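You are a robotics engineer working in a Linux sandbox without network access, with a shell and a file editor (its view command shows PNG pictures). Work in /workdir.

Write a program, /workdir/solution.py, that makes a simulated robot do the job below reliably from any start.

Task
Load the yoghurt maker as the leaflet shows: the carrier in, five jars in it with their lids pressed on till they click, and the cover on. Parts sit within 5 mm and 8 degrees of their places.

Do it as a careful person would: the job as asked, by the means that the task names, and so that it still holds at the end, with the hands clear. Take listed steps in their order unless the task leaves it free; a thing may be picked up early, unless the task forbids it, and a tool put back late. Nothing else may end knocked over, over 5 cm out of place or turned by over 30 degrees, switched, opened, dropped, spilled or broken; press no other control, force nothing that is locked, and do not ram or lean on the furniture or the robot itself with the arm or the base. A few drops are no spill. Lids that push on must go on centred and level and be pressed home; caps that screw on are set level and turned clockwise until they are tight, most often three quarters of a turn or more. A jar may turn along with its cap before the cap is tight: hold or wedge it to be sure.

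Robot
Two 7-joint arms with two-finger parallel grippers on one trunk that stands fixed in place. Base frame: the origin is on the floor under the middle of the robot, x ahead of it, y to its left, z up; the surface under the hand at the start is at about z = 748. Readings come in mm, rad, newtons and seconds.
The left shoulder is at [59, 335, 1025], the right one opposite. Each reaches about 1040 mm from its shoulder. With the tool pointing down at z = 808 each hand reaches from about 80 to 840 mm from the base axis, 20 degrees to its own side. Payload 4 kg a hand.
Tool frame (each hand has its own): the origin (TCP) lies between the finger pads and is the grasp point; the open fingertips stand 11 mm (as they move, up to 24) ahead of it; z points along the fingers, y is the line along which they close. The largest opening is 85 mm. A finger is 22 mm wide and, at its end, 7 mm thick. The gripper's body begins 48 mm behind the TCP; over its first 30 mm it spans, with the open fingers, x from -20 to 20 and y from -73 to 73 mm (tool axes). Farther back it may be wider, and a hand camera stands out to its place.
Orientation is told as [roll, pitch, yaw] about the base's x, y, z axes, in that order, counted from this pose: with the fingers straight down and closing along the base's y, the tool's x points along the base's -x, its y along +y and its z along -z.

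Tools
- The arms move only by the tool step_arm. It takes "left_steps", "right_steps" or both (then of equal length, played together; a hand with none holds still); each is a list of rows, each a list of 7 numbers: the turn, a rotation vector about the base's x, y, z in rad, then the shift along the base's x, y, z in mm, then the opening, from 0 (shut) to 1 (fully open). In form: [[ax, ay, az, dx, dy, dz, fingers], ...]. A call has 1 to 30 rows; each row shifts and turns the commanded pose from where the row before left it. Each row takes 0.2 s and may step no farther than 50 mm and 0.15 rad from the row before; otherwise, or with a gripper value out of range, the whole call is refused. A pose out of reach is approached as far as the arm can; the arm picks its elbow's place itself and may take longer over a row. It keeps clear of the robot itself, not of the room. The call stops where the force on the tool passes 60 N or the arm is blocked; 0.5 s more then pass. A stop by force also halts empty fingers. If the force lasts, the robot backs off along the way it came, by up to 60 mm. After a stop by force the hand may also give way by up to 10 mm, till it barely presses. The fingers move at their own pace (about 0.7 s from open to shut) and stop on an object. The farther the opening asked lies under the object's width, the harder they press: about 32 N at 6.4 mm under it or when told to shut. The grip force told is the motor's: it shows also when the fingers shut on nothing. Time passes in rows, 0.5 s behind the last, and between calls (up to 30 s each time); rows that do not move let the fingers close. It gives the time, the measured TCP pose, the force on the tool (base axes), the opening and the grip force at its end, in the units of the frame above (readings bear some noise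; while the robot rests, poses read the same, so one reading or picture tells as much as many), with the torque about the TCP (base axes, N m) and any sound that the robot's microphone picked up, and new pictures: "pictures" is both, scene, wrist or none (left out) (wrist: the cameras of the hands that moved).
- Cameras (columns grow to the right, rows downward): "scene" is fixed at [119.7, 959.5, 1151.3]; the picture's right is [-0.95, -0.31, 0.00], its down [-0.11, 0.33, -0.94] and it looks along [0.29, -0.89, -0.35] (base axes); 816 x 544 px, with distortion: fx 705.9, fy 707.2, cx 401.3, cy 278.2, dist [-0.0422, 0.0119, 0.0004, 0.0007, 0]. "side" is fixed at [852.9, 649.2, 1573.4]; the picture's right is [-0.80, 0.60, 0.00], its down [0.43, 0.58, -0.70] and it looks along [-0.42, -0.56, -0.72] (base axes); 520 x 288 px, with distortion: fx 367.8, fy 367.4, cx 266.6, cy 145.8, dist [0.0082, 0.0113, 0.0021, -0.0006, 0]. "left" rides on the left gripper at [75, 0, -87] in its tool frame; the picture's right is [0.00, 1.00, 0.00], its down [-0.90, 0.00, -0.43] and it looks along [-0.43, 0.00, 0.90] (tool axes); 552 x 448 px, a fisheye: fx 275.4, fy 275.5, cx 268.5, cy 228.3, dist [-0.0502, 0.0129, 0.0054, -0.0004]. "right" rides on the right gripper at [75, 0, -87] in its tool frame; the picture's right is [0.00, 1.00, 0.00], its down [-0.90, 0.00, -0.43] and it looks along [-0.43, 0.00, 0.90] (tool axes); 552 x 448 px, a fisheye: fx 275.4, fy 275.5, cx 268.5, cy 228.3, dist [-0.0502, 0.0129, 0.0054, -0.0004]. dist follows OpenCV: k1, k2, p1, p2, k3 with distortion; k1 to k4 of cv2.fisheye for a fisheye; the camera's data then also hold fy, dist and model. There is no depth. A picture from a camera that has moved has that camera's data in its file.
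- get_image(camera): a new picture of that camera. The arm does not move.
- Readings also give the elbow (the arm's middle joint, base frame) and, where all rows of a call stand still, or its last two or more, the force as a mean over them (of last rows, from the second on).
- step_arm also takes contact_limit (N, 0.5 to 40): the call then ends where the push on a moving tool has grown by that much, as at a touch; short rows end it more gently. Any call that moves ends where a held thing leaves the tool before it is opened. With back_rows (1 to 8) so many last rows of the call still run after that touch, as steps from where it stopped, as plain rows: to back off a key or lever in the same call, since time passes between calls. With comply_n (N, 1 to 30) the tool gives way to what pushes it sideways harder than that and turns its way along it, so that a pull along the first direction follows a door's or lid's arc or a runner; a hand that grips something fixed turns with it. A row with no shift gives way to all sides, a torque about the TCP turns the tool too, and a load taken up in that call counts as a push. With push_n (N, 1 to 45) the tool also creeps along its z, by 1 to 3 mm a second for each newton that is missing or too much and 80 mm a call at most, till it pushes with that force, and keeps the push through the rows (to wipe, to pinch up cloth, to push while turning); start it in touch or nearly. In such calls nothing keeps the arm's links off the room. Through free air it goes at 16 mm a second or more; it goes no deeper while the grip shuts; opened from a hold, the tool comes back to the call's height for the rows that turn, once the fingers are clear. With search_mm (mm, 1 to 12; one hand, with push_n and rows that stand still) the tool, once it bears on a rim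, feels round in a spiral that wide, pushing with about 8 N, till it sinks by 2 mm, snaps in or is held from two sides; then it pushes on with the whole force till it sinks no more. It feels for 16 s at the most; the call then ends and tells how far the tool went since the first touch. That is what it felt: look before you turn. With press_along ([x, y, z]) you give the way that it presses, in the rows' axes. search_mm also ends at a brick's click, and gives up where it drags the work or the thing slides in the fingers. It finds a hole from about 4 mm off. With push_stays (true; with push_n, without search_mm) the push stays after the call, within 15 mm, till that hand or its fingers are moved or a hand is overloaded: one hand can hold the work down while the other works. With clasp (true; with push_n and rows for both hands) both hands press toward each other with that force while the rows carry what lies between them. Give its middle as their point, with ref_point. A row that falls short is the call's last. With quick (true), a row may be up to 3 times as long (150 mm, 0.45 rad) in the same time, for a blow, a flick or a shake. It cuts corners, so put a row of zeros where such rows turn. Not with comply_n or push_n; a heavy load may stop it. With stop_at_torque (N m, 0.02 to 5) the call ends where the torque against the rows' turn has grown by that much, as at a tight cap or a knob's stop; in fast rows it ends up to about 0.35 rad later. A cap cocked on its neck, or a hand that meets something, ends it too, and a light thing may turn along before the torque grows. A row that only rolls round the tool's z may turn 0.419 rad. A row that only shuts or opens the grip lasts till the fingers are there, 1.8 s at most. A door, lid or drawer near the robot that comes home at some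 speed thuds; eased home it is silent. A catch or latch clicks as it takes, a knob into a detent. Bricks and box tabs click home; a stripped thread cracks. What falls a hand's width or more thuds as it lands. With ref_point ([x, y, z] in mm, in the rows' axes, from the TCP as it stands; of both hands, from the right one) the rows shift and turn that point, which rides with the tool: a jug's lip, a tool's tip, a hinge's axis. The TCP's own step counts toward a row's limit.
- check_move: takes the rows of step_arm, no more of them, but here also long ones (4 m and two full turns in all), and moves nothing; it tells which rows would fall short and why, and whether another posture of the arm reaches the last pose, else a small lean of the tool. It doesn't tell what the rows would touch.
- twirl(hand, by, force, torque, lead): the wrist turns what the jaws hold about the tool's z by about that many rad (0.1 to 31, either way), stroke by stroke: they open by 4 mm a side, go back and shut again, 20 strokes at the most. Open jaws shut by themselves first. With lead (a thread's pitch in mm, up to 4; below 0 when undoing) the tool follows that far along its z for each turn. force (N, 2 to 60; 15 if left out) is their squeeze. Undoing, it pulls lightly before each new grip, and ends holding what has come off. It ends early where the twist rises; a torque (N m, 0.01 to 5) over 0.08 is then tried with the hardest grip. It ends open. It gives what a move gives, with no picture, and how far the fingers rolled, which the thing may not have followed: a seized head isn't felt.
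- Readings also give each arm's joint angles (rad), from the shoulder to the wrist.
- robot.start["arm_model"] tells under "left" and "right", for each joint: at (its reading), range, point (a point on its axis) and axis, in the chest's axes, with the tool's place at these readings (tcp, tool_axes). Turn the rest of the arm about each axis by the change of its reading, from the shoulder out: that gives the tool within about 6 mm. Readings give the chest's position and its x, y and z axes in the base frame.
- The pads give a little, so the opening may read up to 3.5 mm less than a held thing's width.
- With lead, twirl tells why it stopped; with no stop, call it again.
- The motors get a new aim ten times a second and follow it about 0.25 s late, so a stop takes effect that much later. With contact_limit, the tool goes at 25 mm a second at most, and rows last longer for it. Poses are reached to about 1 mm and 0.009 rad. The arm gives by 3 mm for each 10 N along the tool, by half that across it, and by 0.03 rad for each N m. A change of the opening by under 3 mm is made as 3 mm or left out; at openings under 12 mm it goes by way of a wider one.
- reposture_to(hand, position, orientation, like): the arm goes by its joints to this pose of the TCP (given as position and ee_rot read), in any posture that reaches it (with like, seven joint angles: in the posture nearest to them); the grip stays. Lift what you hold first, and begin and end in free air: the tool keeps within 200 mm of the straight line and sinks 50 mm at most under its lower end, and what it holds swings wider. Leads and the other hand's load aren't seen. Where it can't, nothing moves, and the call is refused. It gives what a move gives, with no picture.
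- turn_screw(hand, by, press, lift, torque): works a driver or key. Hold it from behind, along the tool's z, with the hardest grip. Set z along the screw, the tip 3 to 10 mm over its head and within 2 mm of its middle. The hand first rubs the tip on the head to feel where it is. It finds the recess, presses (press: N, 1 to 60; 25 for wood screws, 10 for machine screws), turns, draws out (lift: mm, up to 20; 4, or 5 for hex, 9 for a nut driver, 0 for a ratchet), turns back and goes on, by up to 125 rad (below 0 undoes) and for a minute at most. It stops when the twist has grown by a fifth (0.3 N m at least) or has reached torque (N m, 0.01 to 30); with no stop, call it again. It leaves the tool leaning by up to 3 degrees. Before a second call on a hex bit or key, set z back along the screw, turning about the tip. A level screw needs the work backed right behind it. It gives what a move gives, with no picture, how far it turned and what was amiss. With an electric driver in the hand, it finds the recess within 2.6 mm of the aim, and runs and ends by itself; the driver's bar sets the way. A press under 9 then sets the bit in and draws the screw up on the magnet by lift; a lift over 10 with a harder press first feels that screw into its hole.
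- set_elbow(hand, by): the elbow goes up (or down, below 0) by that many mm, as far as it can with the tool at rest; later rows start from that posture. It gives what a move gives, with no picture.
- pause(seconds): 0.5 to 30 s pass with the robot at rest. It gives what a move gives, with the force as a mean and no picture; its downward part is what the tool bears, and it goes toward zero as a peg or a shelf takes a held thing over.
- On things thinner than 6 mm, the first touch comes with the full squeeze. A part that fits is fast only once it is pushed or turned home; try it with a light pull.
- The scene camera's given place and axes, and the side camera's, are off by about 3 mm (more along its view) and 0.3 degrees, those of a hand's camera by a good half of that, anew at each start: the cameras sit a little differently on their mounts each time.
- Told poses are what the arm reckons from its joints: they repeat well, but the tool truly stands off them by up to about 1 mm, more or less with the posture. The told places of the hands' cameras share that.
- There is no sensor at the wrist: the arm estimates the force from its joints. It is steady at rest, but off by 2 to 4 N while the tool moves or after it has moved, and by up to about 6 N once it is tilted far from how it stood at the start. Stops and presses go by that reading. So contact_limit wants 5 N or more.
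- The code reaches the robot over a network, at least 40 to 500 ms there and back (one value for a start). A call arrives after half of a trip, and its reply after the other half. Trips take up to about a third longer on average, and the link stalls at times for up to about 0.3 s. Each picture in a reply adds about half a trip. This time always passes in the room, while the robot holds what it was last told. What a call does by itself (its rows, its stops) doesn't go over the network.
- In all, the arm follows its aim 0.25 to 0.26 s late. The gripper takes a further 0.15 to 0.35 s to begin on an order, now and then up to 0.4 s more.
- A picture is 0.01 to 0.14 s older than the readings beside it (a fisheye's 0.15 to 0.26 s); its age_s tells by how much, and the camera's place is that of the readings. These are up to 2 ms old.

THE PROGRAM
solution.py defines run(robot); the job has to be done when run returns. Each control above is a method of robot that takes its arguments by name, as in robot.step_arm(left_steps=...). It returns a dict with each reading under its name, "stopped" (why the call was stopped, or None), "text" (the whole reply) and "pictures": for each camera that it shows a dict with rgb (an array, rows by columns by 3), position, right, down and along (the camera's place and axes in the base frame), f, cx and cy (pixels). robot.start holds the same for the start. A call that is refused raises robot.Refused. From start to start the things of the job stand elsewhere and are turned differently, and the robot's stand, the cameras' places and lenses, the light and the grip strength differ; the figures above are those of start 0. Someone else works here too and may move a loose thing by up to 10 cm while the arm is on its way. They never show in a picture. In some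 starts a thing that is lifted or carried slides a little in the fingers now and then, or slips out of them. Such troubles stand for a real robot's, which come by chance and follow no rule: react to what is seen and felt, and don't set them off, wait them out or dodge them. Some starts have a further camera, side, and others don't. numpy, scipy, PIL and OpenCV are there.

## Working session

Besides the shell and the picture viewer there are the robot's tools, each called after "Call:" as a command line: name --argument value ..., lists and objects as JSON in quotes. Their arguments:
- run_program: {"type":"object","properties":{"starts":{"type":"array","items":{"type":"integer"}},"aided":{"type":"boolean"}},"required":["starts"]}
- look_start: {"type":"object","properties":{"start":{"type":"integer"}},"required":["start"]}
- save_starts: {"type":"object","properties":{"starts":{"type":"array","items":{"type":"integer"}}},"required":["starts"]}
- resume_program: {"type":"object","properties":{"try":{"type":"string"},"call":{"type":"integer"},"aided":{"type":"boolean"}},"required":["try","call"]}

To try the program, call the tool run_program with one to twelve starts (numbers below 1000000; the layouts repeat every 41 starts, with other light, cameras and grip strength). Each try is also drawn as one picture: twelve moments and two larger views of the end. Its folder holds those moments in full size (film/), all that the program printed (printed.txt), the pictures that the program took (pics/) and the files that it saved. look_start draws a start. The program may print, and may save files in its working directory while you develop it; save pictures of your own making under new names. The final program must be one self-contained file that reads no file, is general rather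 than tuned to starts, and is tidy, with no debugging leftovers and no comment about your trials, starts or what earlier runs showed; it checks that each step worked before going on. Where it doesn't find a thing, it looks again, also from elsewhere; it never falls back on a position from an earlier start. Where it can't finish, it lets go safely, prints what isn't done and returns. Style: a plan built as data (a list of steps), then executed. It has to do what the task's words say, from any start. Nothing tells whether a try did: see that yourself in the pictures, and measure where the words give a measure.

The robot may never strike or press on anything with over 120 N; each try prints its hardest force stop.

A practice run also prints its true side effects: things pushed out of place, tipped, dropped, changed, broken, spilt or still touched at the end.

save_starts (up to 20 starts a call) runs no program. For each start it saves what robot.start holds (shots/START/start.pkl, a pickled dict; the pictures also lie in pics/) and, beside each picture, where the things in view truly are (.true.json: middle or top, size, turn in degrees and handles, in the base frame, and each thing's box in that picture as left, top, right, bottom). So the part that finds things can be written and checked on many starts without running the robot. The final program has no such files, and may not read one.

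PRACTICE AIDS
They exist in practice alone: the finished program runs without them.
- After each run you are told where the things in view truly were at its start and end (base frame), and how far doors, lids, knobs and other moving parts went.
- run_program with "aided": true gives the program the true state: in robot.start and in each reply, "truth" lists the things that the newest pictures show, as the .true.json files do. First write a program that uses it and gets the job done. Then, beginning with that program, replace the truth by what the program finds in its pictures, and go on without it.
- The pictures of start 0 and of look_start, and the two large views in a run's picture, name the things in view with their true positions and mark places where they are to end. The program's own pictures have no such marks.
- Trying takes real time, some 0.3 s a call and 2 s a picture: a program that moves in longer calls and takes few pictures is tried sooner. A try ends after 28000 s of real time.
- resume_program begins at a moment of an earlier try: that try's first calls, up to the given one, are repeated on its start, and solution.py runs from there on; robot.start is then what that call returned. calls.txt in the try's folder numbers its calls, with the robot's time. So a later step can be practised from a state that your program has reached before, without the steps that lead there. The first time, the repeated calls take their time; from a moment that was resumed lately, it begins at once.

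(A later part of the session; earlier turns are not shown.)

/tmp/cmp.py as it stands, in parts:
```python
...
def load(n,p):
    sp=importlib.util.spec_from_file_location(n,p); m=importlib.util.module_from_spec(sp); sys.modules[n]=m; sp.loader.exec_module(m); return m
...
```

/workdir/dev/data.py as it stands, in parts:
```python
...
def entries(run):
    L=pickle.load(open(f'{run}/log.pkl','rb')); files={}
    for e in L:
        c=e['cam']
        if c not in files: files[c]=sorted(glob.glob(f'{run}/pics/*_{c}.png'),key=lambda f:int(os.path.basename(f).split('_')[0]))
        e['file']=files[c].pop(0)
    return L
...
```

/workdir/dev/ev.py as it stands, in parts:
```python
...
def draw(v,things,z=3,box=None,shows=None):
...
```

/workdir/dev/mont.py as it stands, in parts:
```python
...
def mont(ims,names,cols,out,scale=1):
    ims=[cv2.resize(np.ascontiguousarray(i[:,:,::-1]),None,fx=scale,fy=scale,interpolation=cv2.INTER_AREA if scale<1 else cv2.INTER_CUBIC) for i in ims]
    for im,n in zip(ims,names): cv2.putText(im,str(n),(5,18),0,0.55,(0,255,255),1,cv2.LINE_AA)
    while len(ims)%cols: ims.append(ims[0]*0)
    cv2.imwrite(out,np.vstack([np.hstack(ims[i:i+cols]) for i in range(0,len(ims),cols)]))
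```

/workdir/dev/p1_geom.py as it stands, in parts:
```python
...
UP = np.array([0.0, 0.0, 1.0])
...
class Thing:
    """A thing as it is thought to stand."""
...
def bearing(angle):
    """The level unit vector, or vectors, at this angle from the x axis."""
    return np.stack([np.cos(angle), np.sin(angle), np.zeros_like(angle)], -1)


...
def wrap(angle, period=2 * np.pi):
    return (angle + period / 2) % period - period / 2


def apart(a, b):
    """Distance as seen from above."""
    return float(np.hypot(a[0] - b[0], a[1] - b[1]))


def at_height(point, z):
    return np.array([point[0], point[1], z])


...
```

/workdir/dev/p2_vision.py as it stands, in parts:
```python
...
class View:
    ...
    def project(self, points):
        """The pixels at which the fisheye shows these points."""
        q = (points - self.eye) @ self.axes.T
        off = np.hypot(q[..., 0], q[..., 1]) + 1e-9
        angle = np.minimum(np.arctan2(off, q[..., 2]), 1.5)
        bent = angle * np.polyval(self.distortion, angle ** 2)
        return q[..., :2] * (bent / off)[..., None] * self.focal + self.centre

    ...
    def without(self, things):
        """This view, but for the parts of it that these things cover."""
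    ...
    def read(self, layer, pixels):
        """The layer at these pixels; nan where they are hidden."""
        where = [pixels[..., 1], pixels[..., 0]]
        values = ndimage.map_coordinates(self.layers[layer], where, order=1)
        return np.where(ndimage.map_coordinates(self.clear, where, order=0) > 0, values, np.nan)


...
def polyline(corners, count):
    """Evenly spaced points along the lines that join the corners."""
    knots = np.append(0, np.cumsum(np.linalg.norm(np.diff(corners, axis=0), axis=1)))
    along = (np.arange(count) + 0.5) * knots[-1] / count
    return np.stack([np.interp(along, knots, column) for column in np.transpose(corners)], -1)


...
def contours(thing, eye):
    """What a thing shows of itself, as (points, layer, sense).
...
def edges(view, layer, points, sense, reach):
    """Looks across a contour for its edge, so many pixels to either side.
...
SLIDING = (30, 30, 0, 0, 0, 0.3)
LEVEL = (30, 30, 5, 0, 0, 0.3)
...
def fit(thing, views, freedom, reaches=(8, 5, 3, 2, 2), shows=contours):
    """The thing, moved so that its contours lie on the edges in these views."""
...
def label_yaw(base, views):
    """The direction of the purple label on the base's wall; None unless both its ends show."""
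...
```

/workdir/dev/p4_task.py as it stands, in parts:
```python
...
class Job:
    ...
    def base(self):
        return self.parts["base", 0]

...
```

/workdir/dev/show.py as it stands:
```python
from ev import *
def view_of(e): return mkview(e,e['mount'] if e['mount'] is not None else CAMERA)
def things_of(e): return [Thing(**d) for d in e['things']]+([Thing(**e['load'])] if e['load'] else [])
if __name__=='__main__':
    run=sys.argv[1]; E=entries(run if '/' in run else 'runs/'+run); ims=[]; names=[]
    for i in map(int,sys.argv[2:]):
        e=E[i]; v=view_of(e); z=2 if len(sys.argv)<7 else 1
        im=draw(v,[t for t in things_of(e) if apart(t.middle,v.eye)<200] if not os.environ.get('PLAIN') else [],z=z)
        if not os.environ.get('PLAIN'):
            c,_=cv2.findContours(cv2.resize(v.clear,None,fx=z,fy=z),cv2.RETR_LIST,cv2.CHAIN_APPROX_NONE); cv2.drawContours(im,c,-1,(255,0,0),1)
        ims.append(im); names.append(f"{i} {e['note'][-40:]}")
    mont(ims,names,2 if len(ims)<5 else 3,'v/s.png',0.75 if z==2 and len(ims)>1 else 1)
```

```bash
cd /workdir && cat > dev/acc.py <<'E'
# end accuracy of aided runs, and its parts
import pickle,glob,sys,re,numpy as np
rows=[]
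for run in sorted(sum([glob.glob(f'runs/{a}_*') for a in sys.argv[1:]],[])):
    try: L=pickle.load(open(run+'/log.pkl','rb'))
    except Exception: continue
    T=L[-1]['truth']; g=lambda k:[t for t in T if t['name'].endswith(k)]
    if len(g('jar'))<5 or not g('base') or not g('carrier') or g('cover')[0]['centre'][2]<840: continue
    b,c=g('base')[0],g('carrier')[0]; bc=np.array(b['centre'][:2]); a=np.radians(b['yaw']-90+72*np.arange(5))
    P=bc+62*np.stack([np.cos(a),np.sin(a)],1); J=np.array([t['centre'][:2] for t in g('jar')])
    je=np.linalg.norm(J[:,None]-P,axis=2).min(1).max()
    txt=open(run+'/dev.txt').read()
    lab=re.findall(r'label err \[(.*?)\].*yaw (\S+)',txt); be=re.findall(r'confirm<load base.*err \[(.*?)\]',txt)
    ce=re.findall(r'confirm<take carrier.*err \[(.*?)\].*yaw (\S+)',txt); lg=re.findall(r'confirm<load carrier.*moved \[(.*?)\] err \[(.*?)\].*yaw (\S+)',txt)
    mean=J.mean(0)-bc; r=J-J.mean(0); tw=np.degrees(np.angle(np.exp(5j*(np.arctan2(r[:,1],r[:,0])-a[0])).sum())/5)
    rows.append((je,f"{run[5:]:13} jar {je:.1f} jarsmean {mean.round(1)} tw {tw:.1f} | car {np.array(c['centre'][:2])-bc} {(c['yaw']-b['yaw']+36)%72-36:.0f} | label {lab[0]} base {be[0]} take {ce[-1]} after {lg[0]}"))
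for r in sorted(rows)[::-1][:22]: print(r[1])
print(len(rows),np.percentile([r[0] for r in rows],[50,75,90,100]).round(1))
E
python3 dev/acc.py 011 012 015 016 017
```

```text
011_start11   jar 7.7 jarsmean [-2.8  0. ] tw -3.7 | car [-2.  0.] -4 | label ('-0.1 0.2 0.0', '-2.0') base -0.7 0.6 0.0 take ('0.7 0.3 0.0', '0.2') after ('-0.5 0.3 0.0', '-0.1 0.9 0.0', '0.2')
012_start17   jar 6.9 jarsmean [-2.  1.] tw 2.9 | car [-1.  1.] 3 | label ('-0.1 -0.1 0.0', '0.0') base -0.6 0.2 -0.1 take ('-1.1 -0.4 0.3', '-0.2') after ('-1.0 0.6 -0.1', '-0.6 -0.2 -0.1', '-0.6')
017_start84   jar 5.9 jarsmean [2.2 1.6] tw 2.3 | car [2. 1.] 2 | label ('0.2 1.7 0.0', '2.0') base 1.5 -0.8 -0.2 take ('-0.3 -1.0 0.5', '0.0') after ('0.7 1.7 -1.1', '1.1 -1.1 -1.1', '0.2')
016_start115  jar 5.0 jarsmean [ 0.  -0.2] tw -3.1 | car [0. 0.] -3 | label ('1.8 0.4 0.0', '-2.0') base 3.5 1.8 -8.2 take ('0.5 0.3 0.6', '-0.1') after ('0.0 -0.3 0.2', '1.1 0.2 0.2', '0.5')
016_start60   jar 4.5 jarsmean [0.4 0.6] tw -2.6 | car [1. 0.] -3 | label ('-1.3 -1.9 0.0', '-2.0') base -0.6 -0.8 -0.4 take ('-1.2 -0.8 0.1', '-0.1') after ('0.9 1.1 -0.4', '-0.7 0.3 -0.4', '-0.4')
017_start80   jar 4.4 jarsmean [2.2 2.8] tw -0.6 | car [1. 2.] 0 | label ('-0.4 1.1 0.0', '0.0') base -0.1 1.2 -0.3 take ('-0.6 0.7 0.1', '-0.2') after ('0.2 -0.0 -0.3', '-0.9 0.1 -0.3', '-0.1')
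012_start16   jar 4.3 jarsmean [-2.6  0. ] tw -1.7 | car [-2.  0.] -1 | label ('-1.1 -0.1 0.0', '-1.0') base -0.6 0.5 -0.3 take ('-0.4 -0.4 -0.2', '-0.1') after ('-0.5 0.5 -0.6', '-0.1 -0.1 -0.6', '-0.4')
016_start9    jar 4.2 jarsmean [-1.4  1.6] tw 0.9 | car [-1.  2.] 1 | label ('-0.1 2.1 0.0', '1.0') base -0.1 1.1 0.6 take ('-0.1 0.4 0.3', '-0.1') after ('-0.6 0.6 -0.3', '-0.7 0.6 -0.3', '0.1')
015_start38   jar 4.2 jarsmean [1.4 0.4] tw 2.5 | car [1. 0.] 2 | label ('-0.1 0.2 0.0', '2.0') base -0.5 -0.6 -0.3 take ('-0.9 -0.4 0.1', '0.4') after ('0.4 0.3 -0.1', '-1.1 -0.3 -0.1', '0.3')
012_start21   jar 4.1 jarsmean [ 1.2 -2. ] tw 0.7 | car [ 1. -1.] 1 | label ('-0.1 -0.1 0.0', '1.0') base -0.1 -1.1 -0.4 take ('-0.7 0.4 0.0', '0.3') after ('0.3 -0.8 -0.7', '-0.8 -0.9 -0.7', '0.1')
011_start6    jar 4.1 jarsmean [-2.  -1.4] tw -1.4 | car [-2. -1.] -1 | label ('-1.2 0.4 0.0', '-1.0') base -2.4 -0.2 0.0 take ('-0.4 0.0 0.0', '-0.5') after ('-0.0 0.4 0.0', '-0.4 0.3 0.0', '0.3')
012_start12   jar 4.0 jarsmean [0.2 2.8] tw -0.1 | car [0. 2.] 0 | label ('0.3 1.4 0.0', '0.0') base -0.8 1.4 -0.6 take ('-0.2 1.3 -0.4', '0.4') after ('-0.7 1.3 -0.7', '-1.5 0.7 -0.7', '0.5')
011_start4    jar 4.0 jarsmean [-1.6 -1.2] tw 1.4 | car [-1. -1.] 1 | label ('-0.0 0.2 0.0', '1.0') base -1.1 -0.7 0.0 take ('-0.0 1.1 0.0', '-0.0') after ('-0.2 -1.0 0.0', '-1.3 0.3 0.0', '0.3')
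011_start2    jar 4.0 jarsmean [-0.6  0.4] tw 2.8 | car [-1.  0.] 3 | label ('-0.0 1.5 0.0', '1.0') base 41.3 46.9 0.0 take ('-0.8 2.8 0.0', '0.6') after ('0.1 1.0 0.0', '-1.8 1.0 0.0', '-0.2')
012_start14   jar 3.9 jarsmean [ 0.4 -1.2] tw 1.8 | car [ 0. -1.] 2 | label ('0.8 0.8 0.0', '2.0') base -0.8 -0.1 -1.0 take ('-1.1 0.2 -0.4', '0.2') after ('-0.3 -0.6 -1.0', '-1.1 -0.7 -1.0', '0.3')
015_start22   jar 3.7 jarsmean [0.4 0. ] tw 2.3 | car [1. 0.] 2 | label ('-0.2 0.4 0.0', '1.0') base 0.0 0.2 -0.4 take ('-1.0 -0.0 -0.4', '0.3') after ('0.0 0.2 -0.7', '-1.0 -0.6 -0.7', '-0.3')
015_start23   jar 3.7 jarsmean [0.8 0.2] tw 2.0 | car [0. 1.] 2 | label ('0.1 0.9 0.0', '2.0') base -0.6 -0.3 0.1 take ('-1.0 -0.5 0.1', '0.1') after ('0.8 0.8 0.2', '-0.8 -0.5 0.2', '-0.1')
016_start29   jar 3.7 jarsmean [-1.2  1.6] tw 0.3 | car [-1.  2.] 0 | label ('-0.5 0.3 0.0', '1.0') base -0.4 -0.2 -0.6 take ('-0.2 0.0 -0.1', '0.3') after ('-0.7 0.5 -0.7', '-1.1 -0.7 -0.7', '-0.2')
017_start82   jar 3.6 jarsmean [1.4 0.2] tw 0.7 | car [1. 0.] 1 | label ('0.5 1.8 0.0', '3.0') base -0.4 -0.6 -0.9 take ('-1.1 -1.7 -0.5', '-0.2') after ('-0.3 -0.6 -0.7', '-0.6 -1.1 -0.7', '-0.5')
015_start24   jar 3.5 jarsmean [-1.2 -1.6] tw -0.7 | car [-1. -2.] -1 | label ('-1.4 -0.3 0.0', '0.0') base -1.1 -0.3 -0.7 take ('-1.5 -0.6 -0.4', '-0.2') after ('-0.2 -1.1 -0.3', '-1.3 -0.4 -0.3', '-0.4')
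011_start0    jar 3.5 jarsmean [-0.6 -2. ] tw 0.5 | car [-1. -2.] 0 | label ('-0.4 0.6 0.0', '0.0') base -1.7 -0.7 0.0 take ('-0.3 -0.5 0.0', '-0.5') after ('0.1 -0.9 0.0', '-0.6 -0.6 0.0', '-0.3')
016_start27   jar 3.4 jarsmean [-0.2  0.6] tw 1.6 | car [0. 0.] 2 | label ('-0.9 1.9 0.0', '1.0') base -0.1 0.8 -0.1 take ('-0.4 0.6 0.0', '0.1') after ('-0.7 0.4 -0.9', '-0.7 0.2 -0.9', '0.1')
55 [3.2 3.9 4.3 7.7]
```

```bash
cd /workdir && cat > dev/acc2.py <<'E'
import pickle,glob,sys,re,numpy as np
for run in sys.argv[1:]:
    L=pickle.load(open(f'runs/{run}/log.pkl','rb')); txt=open(f'runs/{run}/dev.txt').read()
    steps=[(int(n),s) for s,n in re.findall(r'STEP (.*) #(\d+)',txt)]
    last=None; out=[]
    for e in L:
        g=lambda k:[t for t in e['truth'] if t['name'].endswith(k)]
        if not g('base') or not g('carrier'): continue
        b,c=g('base')[0],g('carrier')[0]
        if abs(c['centre'][2]-827)>2: continue
        s=(*(np.array(c['centre'][:2])-b['centre'][:2]).astype(int).tolist(),int((c['yaw']-b['yaw']+36)%72-36),*map(int,b['centre'][:2]),int(b['yaw']))
        if s!=last: out.append(f"{[n for k,n in steps if k<=e['call']][-1][:6]}#{e['call']}:{s}")
        last=s
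    print(run,*out,sep='\n   ')
E
python3 dev/acc2.py 011_start11 012_start17 017_start84 016_start115 016_start60 017_start80 012_start16 016_start9 015_start38 011_start2
```

```text
011_start11
   jar 1 #126:(-1, 0, -3, 706, 51, 94)
   jar 3 #174:(-1, 1, -3, 706, 51, 94)
   lid 2 #310:(-3, 0, -3, 706, 51, 94)
   lid 3 #344:(-3, -1, -4, 706, 51, 94)
   lid 4 #426:(-2, 0, -4, 706, 51, 94)
012_start17
   jar 1 #44:(-1, 1, 3, 741, -98, -90)
   lid 2 #249:(-2, 1, 3, 741, -98, -90)
   lid 5 #345:(-1, 1, 3, 741, -98, -90)
017_start84
   jar 1 #44:(1, 2, 2, 606, 44, -90)
   jar 4 #113:(2, 1, 2, 606, 44, -90)
016_start115
   jar 1 #261:(0, 0, -3, 599, 64, -89)
   jar 2 #284:(-1, 0, -3, 600, 64, -89)
   jar 3 #307:(0, 0, -3, 600, 64, -89)
016_start60
   jar 1 #44:(1, 0, -2, 745, 137, -90)
   jar 3 #90:(1, 1, -2, 745, 137, -90)
   lid 3 #278:(0, 0, -3, 745, 137, -90)
   lid 3 #306:(1, 0, -3, 745, 137, -90)
017_start80
   jar 1 #44:(1, 1, 0, 544, 5, -90)
   jar 2 #67:(1, 2, 0, 544, 5, -90)
   jar 3 #90:(2, 2, 0, 544, 5, -90)
   jar 5 #187:(1, 2, -1, 544, 5, -90)
   lid 2 #293:(2, 2, 0, 544, 5, -90)
   lid 4 #380:(1, 2, 0, 544, 5, -90)
012_start16
   jar 1 #50:(-1, 1, -1, 736, 109, -175)
   lid 2 #258:(-2, 0, -1, 736, 109, -175)
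016_start9
   jar 1 #44:(0, 1, 1, 740, 90, -90)
   jar 5 #167:(-1, 2, 1, 740, 90, -90)
   lid 2 #252:(-1, 2, 0, 740, 90, -90)
   lid 4 #313:(-1, 2, 1, 740, 90, -90)
015_start38
   jar 1 #44:(1, 0, 2, 651, -5, -90)
011_start2
   jar 1 #67:(-2, 0, 3, 561, -5, -92)
   jar 2 #91:(-1, 0, 3, 561, -5, -92)
```

```bash
cd /workdir && grep -E "label|STEP|confirm.*(carrier|base)|take carrier|stock base" runs/012_start17/dev.txt | head -12 | cut -c1-170; grep -A26 "STEP carrier" runs/012_start17/dev.txt | grep "#" | cut -c1-130; grep -E "label|STEP|confirm.*(carrier|base)|take carrier|stock base|!!" runs/011_start11/dev.txt | head -20 | cut -c1-170
```

```text
STEP find the things #0
  stock base [741 -98 760] s0.75 err [-0.1 -0.1 0.0] tilt 0/0 yaw 177.9
  label err [-0.1 -0.1 0.0] tilt 0/0 yaw 0.0
STEP carrier in #21
  fit confirm<load base pic13 s0.97 moved [-0.5 0.3 -0.1] err [-0.6 0.2 -0.1] tilt 0/0 yaw 0.0
 take carrier right lean 18 take 12 give 12 merit 14.3 from [745 -354 760] to [740 -98 802]
  fit confirm<take carrier pic14 s0.92 moved [-0.2 0.6 0.0] err [-0.9 -0.0 0.0] tilt 0/0 yaw -0.2
  fit confirm<take carrier pic15 s0.93 moved [-0.3 -0.4 0.3] err [-1.1 -0.4 0.3] tilt 0/0 yaw -0.2
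  fit confirm<load carrier pic16 s0.72 moved [-1.0 0.6 -0.1] err [-0.6 -0.2 -0.1] tilt 0/0 yaw -0.6
STEP jar 1 in #44
  fit confirm<load carrier pic17 s0.77 moved [0.2 0.2 -0.8] err [-0.4 0.0 -0.8] tilt 0/0 yaw -0.6
STEP jar 2 in #67
STEP carrier in #21
    #22 t50 step r n6  [443.7 -365.1 1040.6] F[1 -1 -1] gap 85.2 q[-0.9 0.4 -1.2 1.6 0.4 1.4 1.3]  
    #23 t54 repo r n0  [400.2 -560.3 1040.0] F[1 -1 2] gap 85.2 q[-0.6 0.3 -0.0 1.6 0.0 1.3 0.0]  
    #24 t58 step r n14  [697.6 -105.9 889.0] F[-1 -0 -2] gap 85.2 q[0.2 0.8 -0.2 1.2 0.3 0.8 -0.3]  
    #26 t60 step r n7  [743.3 -354.8 906.2] F[-1 -1 -1] gap 85.2 q[-0.3 0.8 -0.4 1.2 0.3 0.9 0.1]  
    #28 t63 step r n1  [743.3 -354.6 906.6] F[-1 -1 -1] gap 36.0 q[-0.3 0.8 -0.4 1.2 0.3 0.9 0.1]  
    #29 t64 step r n2  [742.8 -353.6 906.5] F[-1 -1 -0] gap 36.0 q[-0.3 0.8 -0.4 1.2 0.3 0.9 0.1]  
    #30 t68 step r n20 {'contact_limit': 10} [743.0 -353.8 810.1] F[0 -2 -0] gap 36.0 q[-0.2 0.9 -0.3 1.3 0.3 0.7 0.1]  
    #32 t70 step r n2  [743.0 -353.8 810.6] F[0 -2 -0] gap 36.0 q[-0.2 0.9 -0.3 1.3 0.3 0.7 0.1]  
    #33 t71 step r n1  [743.0 -353.8 809.6] F[0 -1 1] gap 19.6 q[-0.2 0.9 -0.3 1.3 0.3 0.7 0.1]  
    #34 t73 step r n6  [742.5 -353.6 935.4] F[0 -1 -2] gap 19.6 q[-0.2 0.8 -0.4 1.1 0.2 1.0 0.1]  
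    #35 t76 step r n10  [738.1 -97.7 934.7] F[0 -0 -1] gap 19.6 q[0.2 0.9 -0.3 1.0 0.3 1.0 -0.3]  
    #36 t79 step r n11 {'contact_limit': 10} [738.0 -98.7 883.3] F[0 -2 0] gap 19.6 q[0.2 0.9 -0.3 1.0 0.3 0.9 -0.3]  
    #37 t80 step r n2  [739.0 -97.9 882.9] F[0 -1 0] gap 19.6 q[0.2 0.9 -0.3 1.0 0.3 0.9 -0.3]  
    #38 t85 step r n20 {'contact_limit': 7} [739.0 -97.2 856.7] F[0 -1 1] gap 19.6 q[0.2 0.9 -0.2 1.1 0.3 0.9 -0.3] stopped in row
    #39 t86 step r n7 {'contact_limit': 7} [739.1 -97.3 856.8] F[0 -2 2] gap 19.6 q[0.2 0.9 -0.2 1.1 0.3 0.9 -0.3] stopped in row 
    #40 t88 step r n1  [738.9 -97.3 856.6] F[1 -1 0] gap 28.4 q[0.2 0.9 -0.2 1.1 0.3 0.9 -0.3]  
    #41 t89 step r n3  [738.9 -97.7 902.4] F[0 -1 -0] gap 28.4 q[0.2 0.9 -0.3 1.0 0.3 1.0 -0.3]  
    #42 t91 step r n1  [738.9 -97.7 902.5] F[0 -1 -0] gap 85.2 q[0.2 0.9 -0.3 1.0 0.3 1.0 -0.3]  
    #43 t92 step r n2  [696.7 -106.4 889.5] F[1 0 -1] gap 85.2 q[0.2 0.8 -0.2 1.2 0.3 0.8 -0.3]  
  stock base [706 52 760] s0.69 err [0.4 0.6 0.0] tilt 0/0 yaw -5.0
STEP find the base's label #19
  stock base [706 51 760] s0.69 err [-0.1 0.2 0.0] tilt 0/0 yaw -5.0
STEP find the base's label #70
  label err [-0.1 0.2 0.0] tilt 0/0 yaw -2.0
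STEP carrier in #102
  fit confirm<load base pic40 s0.72 moved [-0.5 0.4 0.0] err [-0.7 0.6 0.0] tilt 0/0 yaw -2.0
 take carrier right lean 26 take -1 give 38 merit 14.4 from [688 -223 760] to [706 51 802]
  fit confirm<take carrier pic41 s0.77 moved [0.2 1.1 0.0] err [0.7 1.4 0.0] tilt 0/0 yaw -0.4
  fit confirm<take carrier pic42 s0.64 moved [-0.1 -1.1 0.0] err [0.7 0.3 0.0] tilt 0/0 yaw 0.2
  fit confirm<load carrier pic44 s0.70 moved [-0.5 0.3 0.0] err [-0.1 0.9 0.0] tilt 0/0 yaw 0.2
STEP jar 1 in #126
  fit confirm<load carrier pic45 s0.80 moved [-0.6 -0.8 0.0] err [-0.7 0.1 0.0] tilt 0/0 yaw 0.1
STEP jar 2 in #150
  fit confirm<load carrier pic50 s0.69 moved [0.4 1.1 0.0] err [-0.3 1.3 0.0] tilt 0/0 yaw 0.0
STEP jar 3 in #174
  fit confirm<load carrier pic55 s0.71 moved [-1.0 -0.2 0.0] err [-1.3 0.1 0.0] tilt 0/0 yaw -0.2
STEP jar 4 in #198
  fit confirm<load carrier pic60 s0.64 moved [0.8 -1.3 0.0] err [-0.6 -1.2 0.0] tilt 0/0 yaw -0.7
STEP jar 5 in #222
```

```bash
cd /workdir && cat > dev/acc3.py <<'E'
# yaw budget: label estimate, carrier estimate, result
import pickle,glob,sys,re,numpy as np
R=[]
for run in sorted(sum([glob.glob(f'runs/{a}_*') for a in sys.argv[1:]],[])):
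    L=pickle.load(open(run+'/log.pkl','rb')); txt=open(run+'/dev.txt').read()
    n=int(re.search(r'STEP jar 1 in #(\d+)',txt)[1]); E=[e for e in L if e['call']>n]; e=E[0]
    g=lambda k:[t for t in e['truth'] if t['name'].endswith(k)]
    if not g('base') or not g('carrier'): continue
    b,c=g('base')[0],g('carrier')[0]; B=[t for t in e['things'] if t['kind']=='base'][0]; C=[t for t in e['things'] if t['kind']=='carrier'][0]
    w=lambda a,p:(a+p/2)%p-p/2
    R.append((w(np.degrees(B['yaw'])-b['yaw']+90,360),w(np.degrees(C['yaw'])-c['yaw']+90,72),w(np.degrees(C['yaw']-B['yaw']),72),w(c['yaw']-b['yaw'],72),*(np.array(c['centre'][:2])-b['centre'][:2]),*(C['foot']-B['foot'])[:2]))
    if abs(R[-1][3])>=2: print(run,np.round(R[-1],1))
R=np.array(R); print('label err, carrier err, seen twist, true twist, true dx dy, seen dx dy'); print(R.mean(0).round(2)); print(R.std(0).round(2))
print('unseen offset',(R[:,4:6]-R[:,6:8]).mean(0).round(2),(R[:,4:6]-R[:,6:8]).std(0).round(2))
E
python3 dev/acc3.py 011 012 015 016 017
```

```text
runs/011_start10 [ 1.  -0.1  0.9  2.   0.   0.   0.5 -0.2]
runs/011_start11 [-2.   0.2 -0.8 -3.  -1.   0.  -0.5  0.3]
runs/011_start2 [ 3.  -0.2 -0.2  3.  -2.   0.   0.1  1. ]
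runs/011_start8 [ 2.  -0.1 -0.1  2.  -2.  -1.  -1.   0.4]
runs/012_start14 [ 2.   0.3  0.3  2.   0.   0.  -0.3 -0.6]
runs/012_start17 [ 0.  -0.6  2.4  3.  -1.   1.  -1.   0.6]
runs/015_start22 [ 1.  -0.3  0.7  2.   1.   1.   0.   0.2]
runs/015_start23 [ 2.  -0.1 -0.1  2.   1.   1.   0.8  0.8]
runs/015_start38 [2.  0.3 0.3 2.  1.  0.  0.4 0.3]
runs/015_start73 [ 2.  -0.8  0.2  3.  -1.   0.  -1.   0.7]
runs/016_start115 [-2.   0.5 -0.5 -3.   0.   0.   0.  -0.3]
runs/016_start60 [-2.  -0.4 -0.4 -2.   1.   0.   0.9  1.1]
runs/017_start84 [2.  0.2 0.2 2.  1.  2.  0.7 1.7]
label err, carrier err, seen twist, true twist, true dx dy, seen dx dy
[ 0.52  0.03  0.07  0.55 -0.07  0.27 -0.15  0.04]
[1.05 0.31 0.64 1.24 0.9  0.83 0.72 0.65]
unseen offset [0.08 0.23] [0.74 0.68]
```

```bash
cd /workdir && cat dev/ev.py | sed -n 12,40p | cut -c1-220; cat > dev/t28.py <<'E'
# label views, cached
from show import *
import glob
def cases(tags=('011','012','015','016','017')):
    for run in sorted(sum([glob.glob(f'runs/{a}_*') for a in tags],[])):
        E=entries(run); groups=[]; prev=False
        for e in E:
            o='orient' in e['note']
            if o and not prev: groups.append([])
            if o: groups[-1].append(e)
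            prev=o
        for G in groups:
            T=[t for e in G for t in e['truth'] if t['name'].endswith('base')]
            if T: yield run,G,T[-1]
if __name__=='__main__':
    ims=[];names=[]
    for run,G,t in cases():
        if run[5:] in sys.argv[1:]:
            e=G[-1]; v=view_of(e); b=[x for x in things_of(e) if x.kind=='base'][0]
            ims.append(draw(v,[b],z=2)); names.append(f'{run} {len(G)}')
    mont(ims[:4],names[:4],2,'v/s.png',0.7)
E
python3 dev/t28.py 017_start84 015_start73 016_start60 017_start82
```

```text
def kind_of(t):
    for k in SHAPES:
        if t['name'].endswith(k): return k
def truths(E):
    T={}
    for e in E:
        for t in e['truth'] or []:
            if kind_of(t): T[(t['name'],tuple(np.round(np.array(t['centre'])/20)))]=t
    return list(T.values())
HEIGHT=dict(base=58,carrier=50,jar=68,lid=15,cover=81)
def centre(t): return t.at(HEIGHT[t.kind]/2)
def draw(v,things,z=3,box=None,shows=None):
    im=cv2.resize(v.im,None,fx=z,fy=z,interpolation=cv2.INTER_CUBIC)
    for t in things:
        for P,_,s in (shows or contours)(t,v.eye):
            for p in (v.project(P)+.5)*z-.5: cv2.circle(im,tuple(int(round(x)) for x in p),1,(0,255,0),-1)
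    if box is not None:
        u,w=((v.project(box[0])+.5)*z).astype(int); b=box[1]*z
        im=np.pad(im,((b,b),(b,b),(0,0)))[max(w,0):max(w,0)+2*b,max(u,0):max(u,0)+2*b]
        im=np.pad(im,((0,2*b-im.shape[0]),(0,2*b-im.shape[1]),(0,0)))
    return im
def mounts(E):
    out={}
    for h in HANDS:
        e=[e for e in E if e['cam']==h and e['note']=='survey'][:4]
        out[h]=camera_mount([dict(x['pic'],rgb=rgb(x)) for x in e],toolof(e[-1]['state'],h))
    return out
```

View /workdir/v/s.png

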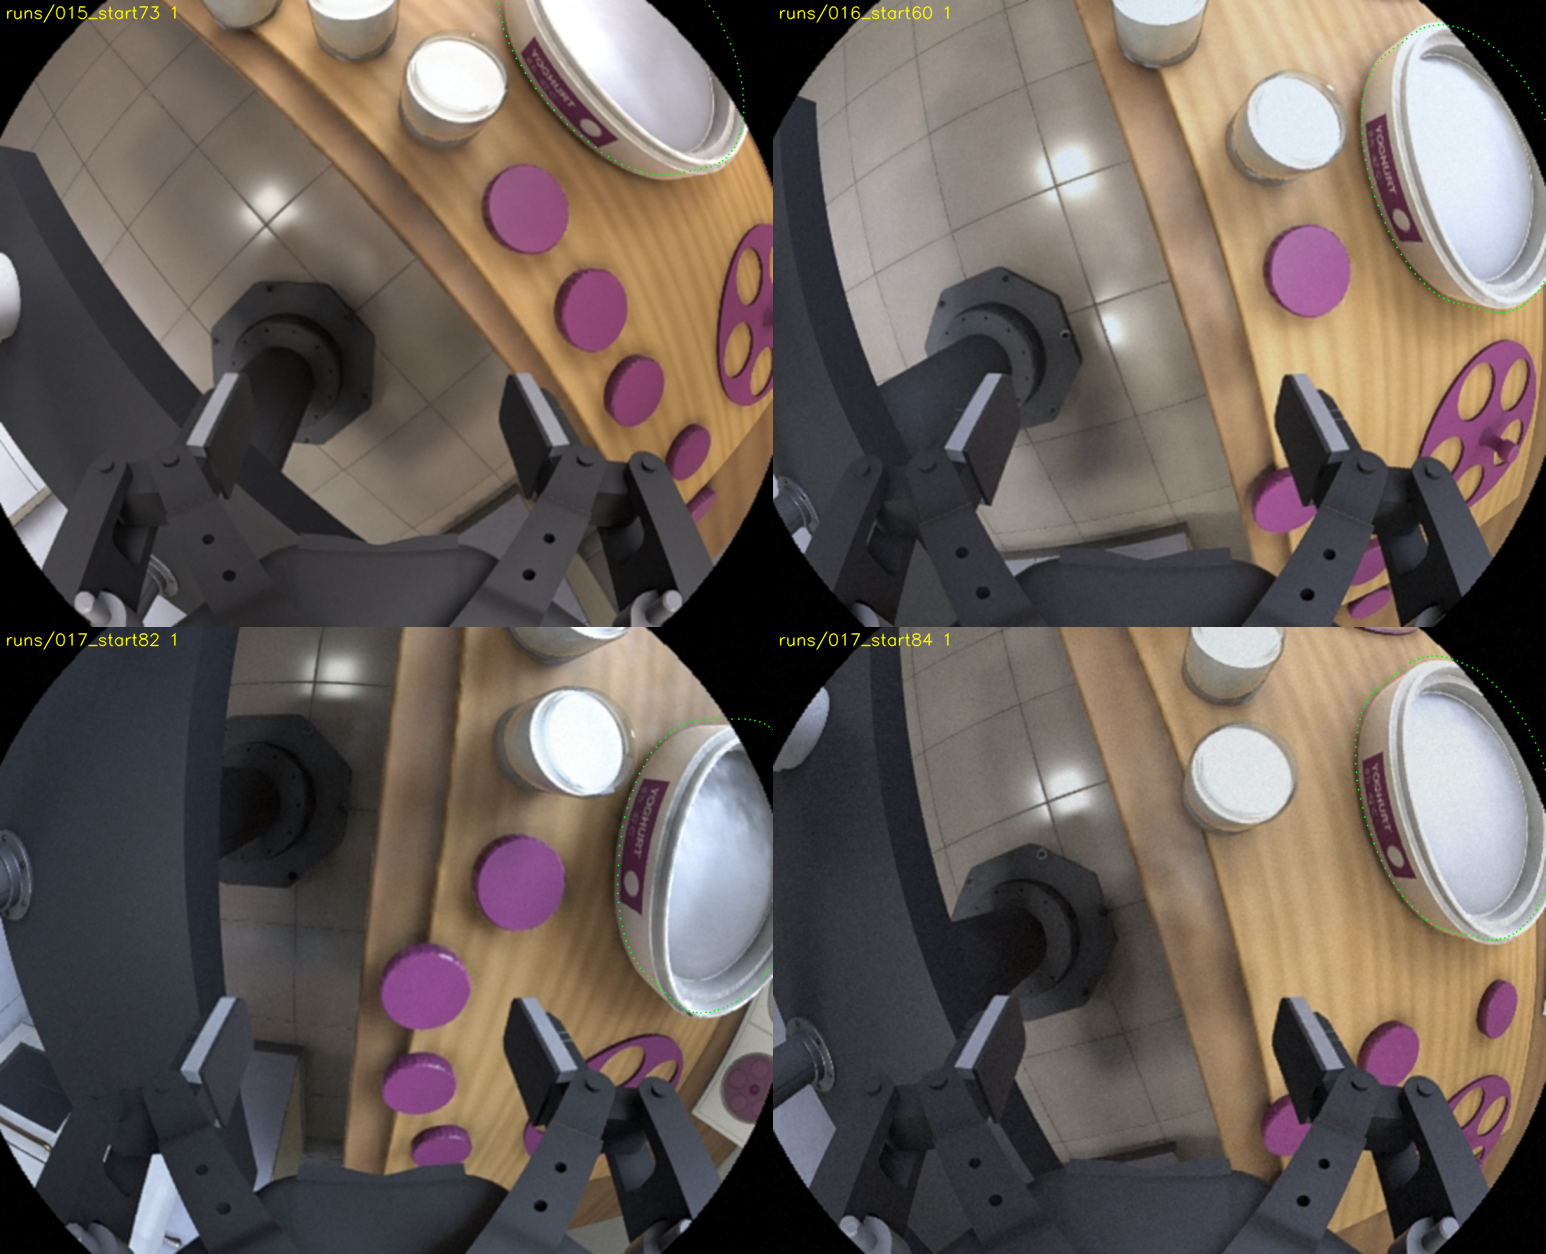

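```bash
cd /workdir && cat > dev/t29.py <<'E'
from t28 import *
from multiprocessing import Pool
def label(base,half,lo,hi,R=108.3):
    a,z=polyline([(-half,lo),(half,lo),(half,hi),(-half,hi),(-half,lo)],80).T
    return base.foot+R*bearing(base.yaw+a/108)+z[:,None]*UP
C=[c for c in cases(('012','015','016','017'))]
def prep(c):
    run,G,t=c; T=things_of(G[-1]); b=[x for x in T if x.kind=='base'][0]
    jars=[x for x in T if x.kind=='jar' and apart(x.foot,b.foot)>108]
    V=[view_of(e).without(jars) for e in G]; y=label_yaw(b,V)
    return run,V,(replace(b,yaw=y) if y is not None else None),t
P=[p for p in map(prep,C) if p[2] is not None]
if __name__=='__main__':
  print(len(P),len(C))
  # label geometry: offsets of each side at the fitted pose
  for half,lo,hi in [(41.5,14,44),(41.5,16,42),(41.5,18,40),(41.5,12,46),(40,16,42),(43,16,42),(41.5,14,40),(41.5,18,44)]:
    S=[]
    for run,V,b,t in P[::3]:
        f=fit(b,V[-1:],LEVEL,shows=lambda th,eye:[(label(th,half,lo,hi),'purple',1)]); S.append((f.support,f.foot[2]-760))
    print(half,lo,hi,np.median(S,0).round(2))
E
python3 dev/t29.py
```

```text
46 46
41.5 14 44 [ 0.58 -2.9 ]
41.5 16 42 [ 0.92 -1.41]
41.5 18 40 [0.6  0.79]
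41.5 12 46 [ 0.63 -4.84]
40 16 42 [0.87 0.72]
43 16 42 [ 0.9  -5.06]
41.5 14 40 [0.92 0.33]
41.5 18 44 [ 0.92 -3.12]
```

```bash
cd /workdir && cat > dev/t30.py <<'E'
from t29 import *
from scipy.optimize import least_squares
# per view: shift xyz+yaw from the base outline and label jointly; shared: label geometry
def truebase(t): return Thing('base',at_height(np.array(t['centre']),760),yaw=radians(t['yaw']-90))
def sides(b,v,half,lo,hi,R):
    Q=label(b,half,lo,hi,R); n,o,s,l=edges(v,'purple',Q,1,4); a,z=polyline([(-half,lo),(half,lo),(half,hi),(-half,hi),(-half,lo)],80).T
    out=[]
    for m,d in ((np.isclose(z,lo)&(abs(a)<half-5),-UP+0*Q),(np.isclose(z,hi)&(abs(a)<half-5),UP+0*Q),(np.isclose(a,-half)&(abs(z-29)<9),-bearing(b.yaw+a/108+np.pi/2)),(np.isclose(a,half)&(abs(z-29)<9),bearing(b.yaw+a/108+np.pi/2))):
        k=np.sum((v.project(Q+d)-v.project(Q))*n,-1); m=m&(s>.5)&(l>0); out.append(np.median((o/k)[m]) if m.any() else np.nan)
    return out
R=np.array([sides(truebase(t),V[-1],41.5,16,42,108.3) for run,V,b,t in P]); print(np.nanmedian(R,0).round(2),np.nanstd(R,0).round(2))
w=lambda b,t:np.degrees(wrap(b.yaw-radians(t['yaw']-90)))
def report(n,f):
    F=[f(V,b) for run,V,b,t in P]; e=np.array([w(x,p[3]) for x,p in zip(F,P)]); print(f'{n:30} mean {e.mean():.2f} sd {e.std():.2f} max {abs(e).max():.1f} support {np.min([x.support for x in F]):.2f}')
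report('now',lambda V,b:b)
for g in [(41.5,15,41,108.3),(41.5,15,41,109),(41,15,41,108.3)]:
    L=lambda th,eye:[(label(th,*g),'purple',1)]
    report(f'label only {g}',lambda V,b:fit(b,V,(0,0,0,0,0,.1),shows=L))
    for fr in [(3,3,0,0,0,.1),(3,3,3,0,0,.1),LEVEL,SLIDING]:
        report(f'joint {fr}',lambda V,b:fit(b,V[-1:],fr,(5,3,2),shows=lambda th,eye:contours(th,eye)+L(th,eye)))
E
python3 dev/t30.py
```

```text
[ 0.1  -0.44 -0.49  0.34] [1.63 1.5  1.4  1.44]
now                            mean 0.54 sd 0.95 max 3.0 support 0.57
label only (41.5, 15, 41, 108.3) mean 0.49 sd 0.84 max 2.5 support 0.16
joint (3, 3, 0, 0, 0, 0.1)     mean -0.22 sd 0.33 max 0.8 support 0.56
joint (3, 3, 3, 0, 0, 0.1)     mean -0.14 sd 0.33 max 0.8 support 0.55
joint (30, 30, 5, 0, 0, 0.3)   mean -0.14 sd 0.35 max 0.8 support 0.55
joint (30, 30, 0, 0, 0, 0.3)   mean -0.23 sd 0.33 max 0.8 support 0.56
label only (41.5, 15, 41, 109) mean 0.62 sd 0.83 max 2.6 support 0.10
joint (3, 3, 0, 0, 0, 0.1)     mean -0.43 sd 0.34 max 1.0 support 0.51
joint (3, 3, 3, 0, 0, 0.1)     mean -0.15 sd 0.39 max 0.9 support 0.49
joint (30, 30, 5, 0, 0, 0.3)   mean -0.15 sd 0.47 max 1.2 support 0.50
joint (30, 30, 0, 0, 0, 0.3)   mean -0.46 sd 0.34 max 1.1 support 0.50
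label only (41, 15, 41, 108.3) mean 0.44 sd 0.83 max 2.4 support 0.13
joint (3, 3, 0, 0, 0, 0.1)     mean -0.22 sd 0.35 max 0.8 support 0.56
joint (3, 3, 3, 0, 0, 0.1)     mean -0.06 sd 0.33 max 0.7 support 0.55
joint (30, 30, 5, 0, 0, 0.3)   mean -0.04 sd 0.34 max 0.7 support 0.56
joint (30, 30, 0, 0, 0, 0.3)   mean -0.24 sd 0.36 max 0.9 support 0.56
```

```bash
cd /workdir && cat > dev/acc4.py <<'E'
import pickle,glob,sys,re,numpy as np
R=[]; w=lambda a,p:(a+p/2)%p-p/2
for run in sorted(sum([glob.glob(f'runs/{a}_*') for a in sys.argv[1:]],[])):
    L=pickle.load(open(run+'/log.pkl','rb')); txt=open(run+'/dev.txt').read()
    n=int(re.search(r'STEP jar 1 in #(\d+)',txt)[1]); e=[e for e in L if e['call']>n][0]
    B=[t for t in e['things'] if t['kind']=='base'][0]; C=[t for t in e['things'] if t['kind']=='carrier'][0]
    seen=np.hypot(*(C['foot']-B['foot'])[:2])+62*abs(w(C['yaw']-B['yaw'],np.radians(72)))
    T=L[-1]['truth']; g=lambda k:[t for t in T if t['name'].endswith(k)]
    if len(g('jar'))<5 or not g('base') or g('cover')[0]['centre'][2]<840: continue
    B=[t for t in L[-1]['things'] if t['kind']=='base'][0]
    bc=np.array(g('base')[0]['centre'][:2]); a=B['yaw']+np.radians(72*np.arange(5))
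    P=bc+62*np.stack([np.cos(a),np.sin(a)],1); J=np.array([t['centre'][:2] for t in g('jar')])
    R.append((np.linalg.norm(J[:,None]-P,axis=2).min(1).max(),seen,run))
R.sort(reverse=True)
for r in R[:12]: print(f'{r[2]} jar error with a true label {r[0]:.1f}, seen after the carrier {r[1]:.1f}')
print('jar',np.percentile([r[0] for r in R],[50,75,90,100]).round(1),'seen',np.sort([r[1] for r in R]).round(1)[::-1])
E
python3 dev/acc4.py 011 012 015 016 017
```

```text
runs/012_start17 jar error with a true label 6.9, seen after the carrier 3.8
runs/011_start11 jar error with a true label 5.5, seen after the carrier 1.5
runs/017_start80 jar error with a true label 4.4, seen after the carrier 0.3
runs/012_start12 jar error with a true label 4.0, seen after the carrier 2.0
runs/015_start76 jar error with a true label 4.0, seen after the carrier 1.6
runs/017_start82 jar error with a true label 4.0, seen after the carrier 3.3
runs/017_start84 jar error with a true label 3.7, seen after the carrier 2.1
runs/012_start21 jar error with a true label 3.6, seen after the carrier 1.0
runs/011_start6 jar error with a true label 3.6, seen after the carrier 0.7
runs/015_start24 jar error with a true label 3.5, seen after the carrier 1.5
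runs/011_start0 jar error with a true label 3.5, seen after the carrier 1.7
runs/012_start16 jar error with a true label 3.5, seen after the carrier 1.1
jar [2.9 3.4 3.9 6.9] seen [3.8 3.3 2.4 2.1 2.1 2.  1.9 1.8 1.8 1.7 1.7 1.6 1.6 1.5 1.5 1.4 1.4 1.4
 1.3 1.3 1.3 1.3 1.2 1.2 1.2 1.1 1.1 1.1 1.1 1.1 1.  1.  1.  1.  1.  1.
 1.  1.  0.9 0.9 0.9 0.9 0.8 0.8 0.8 0.8 0.7 0.7 0.6 0.6 0.6 0.5 0.4 0.3
 0.3]
```

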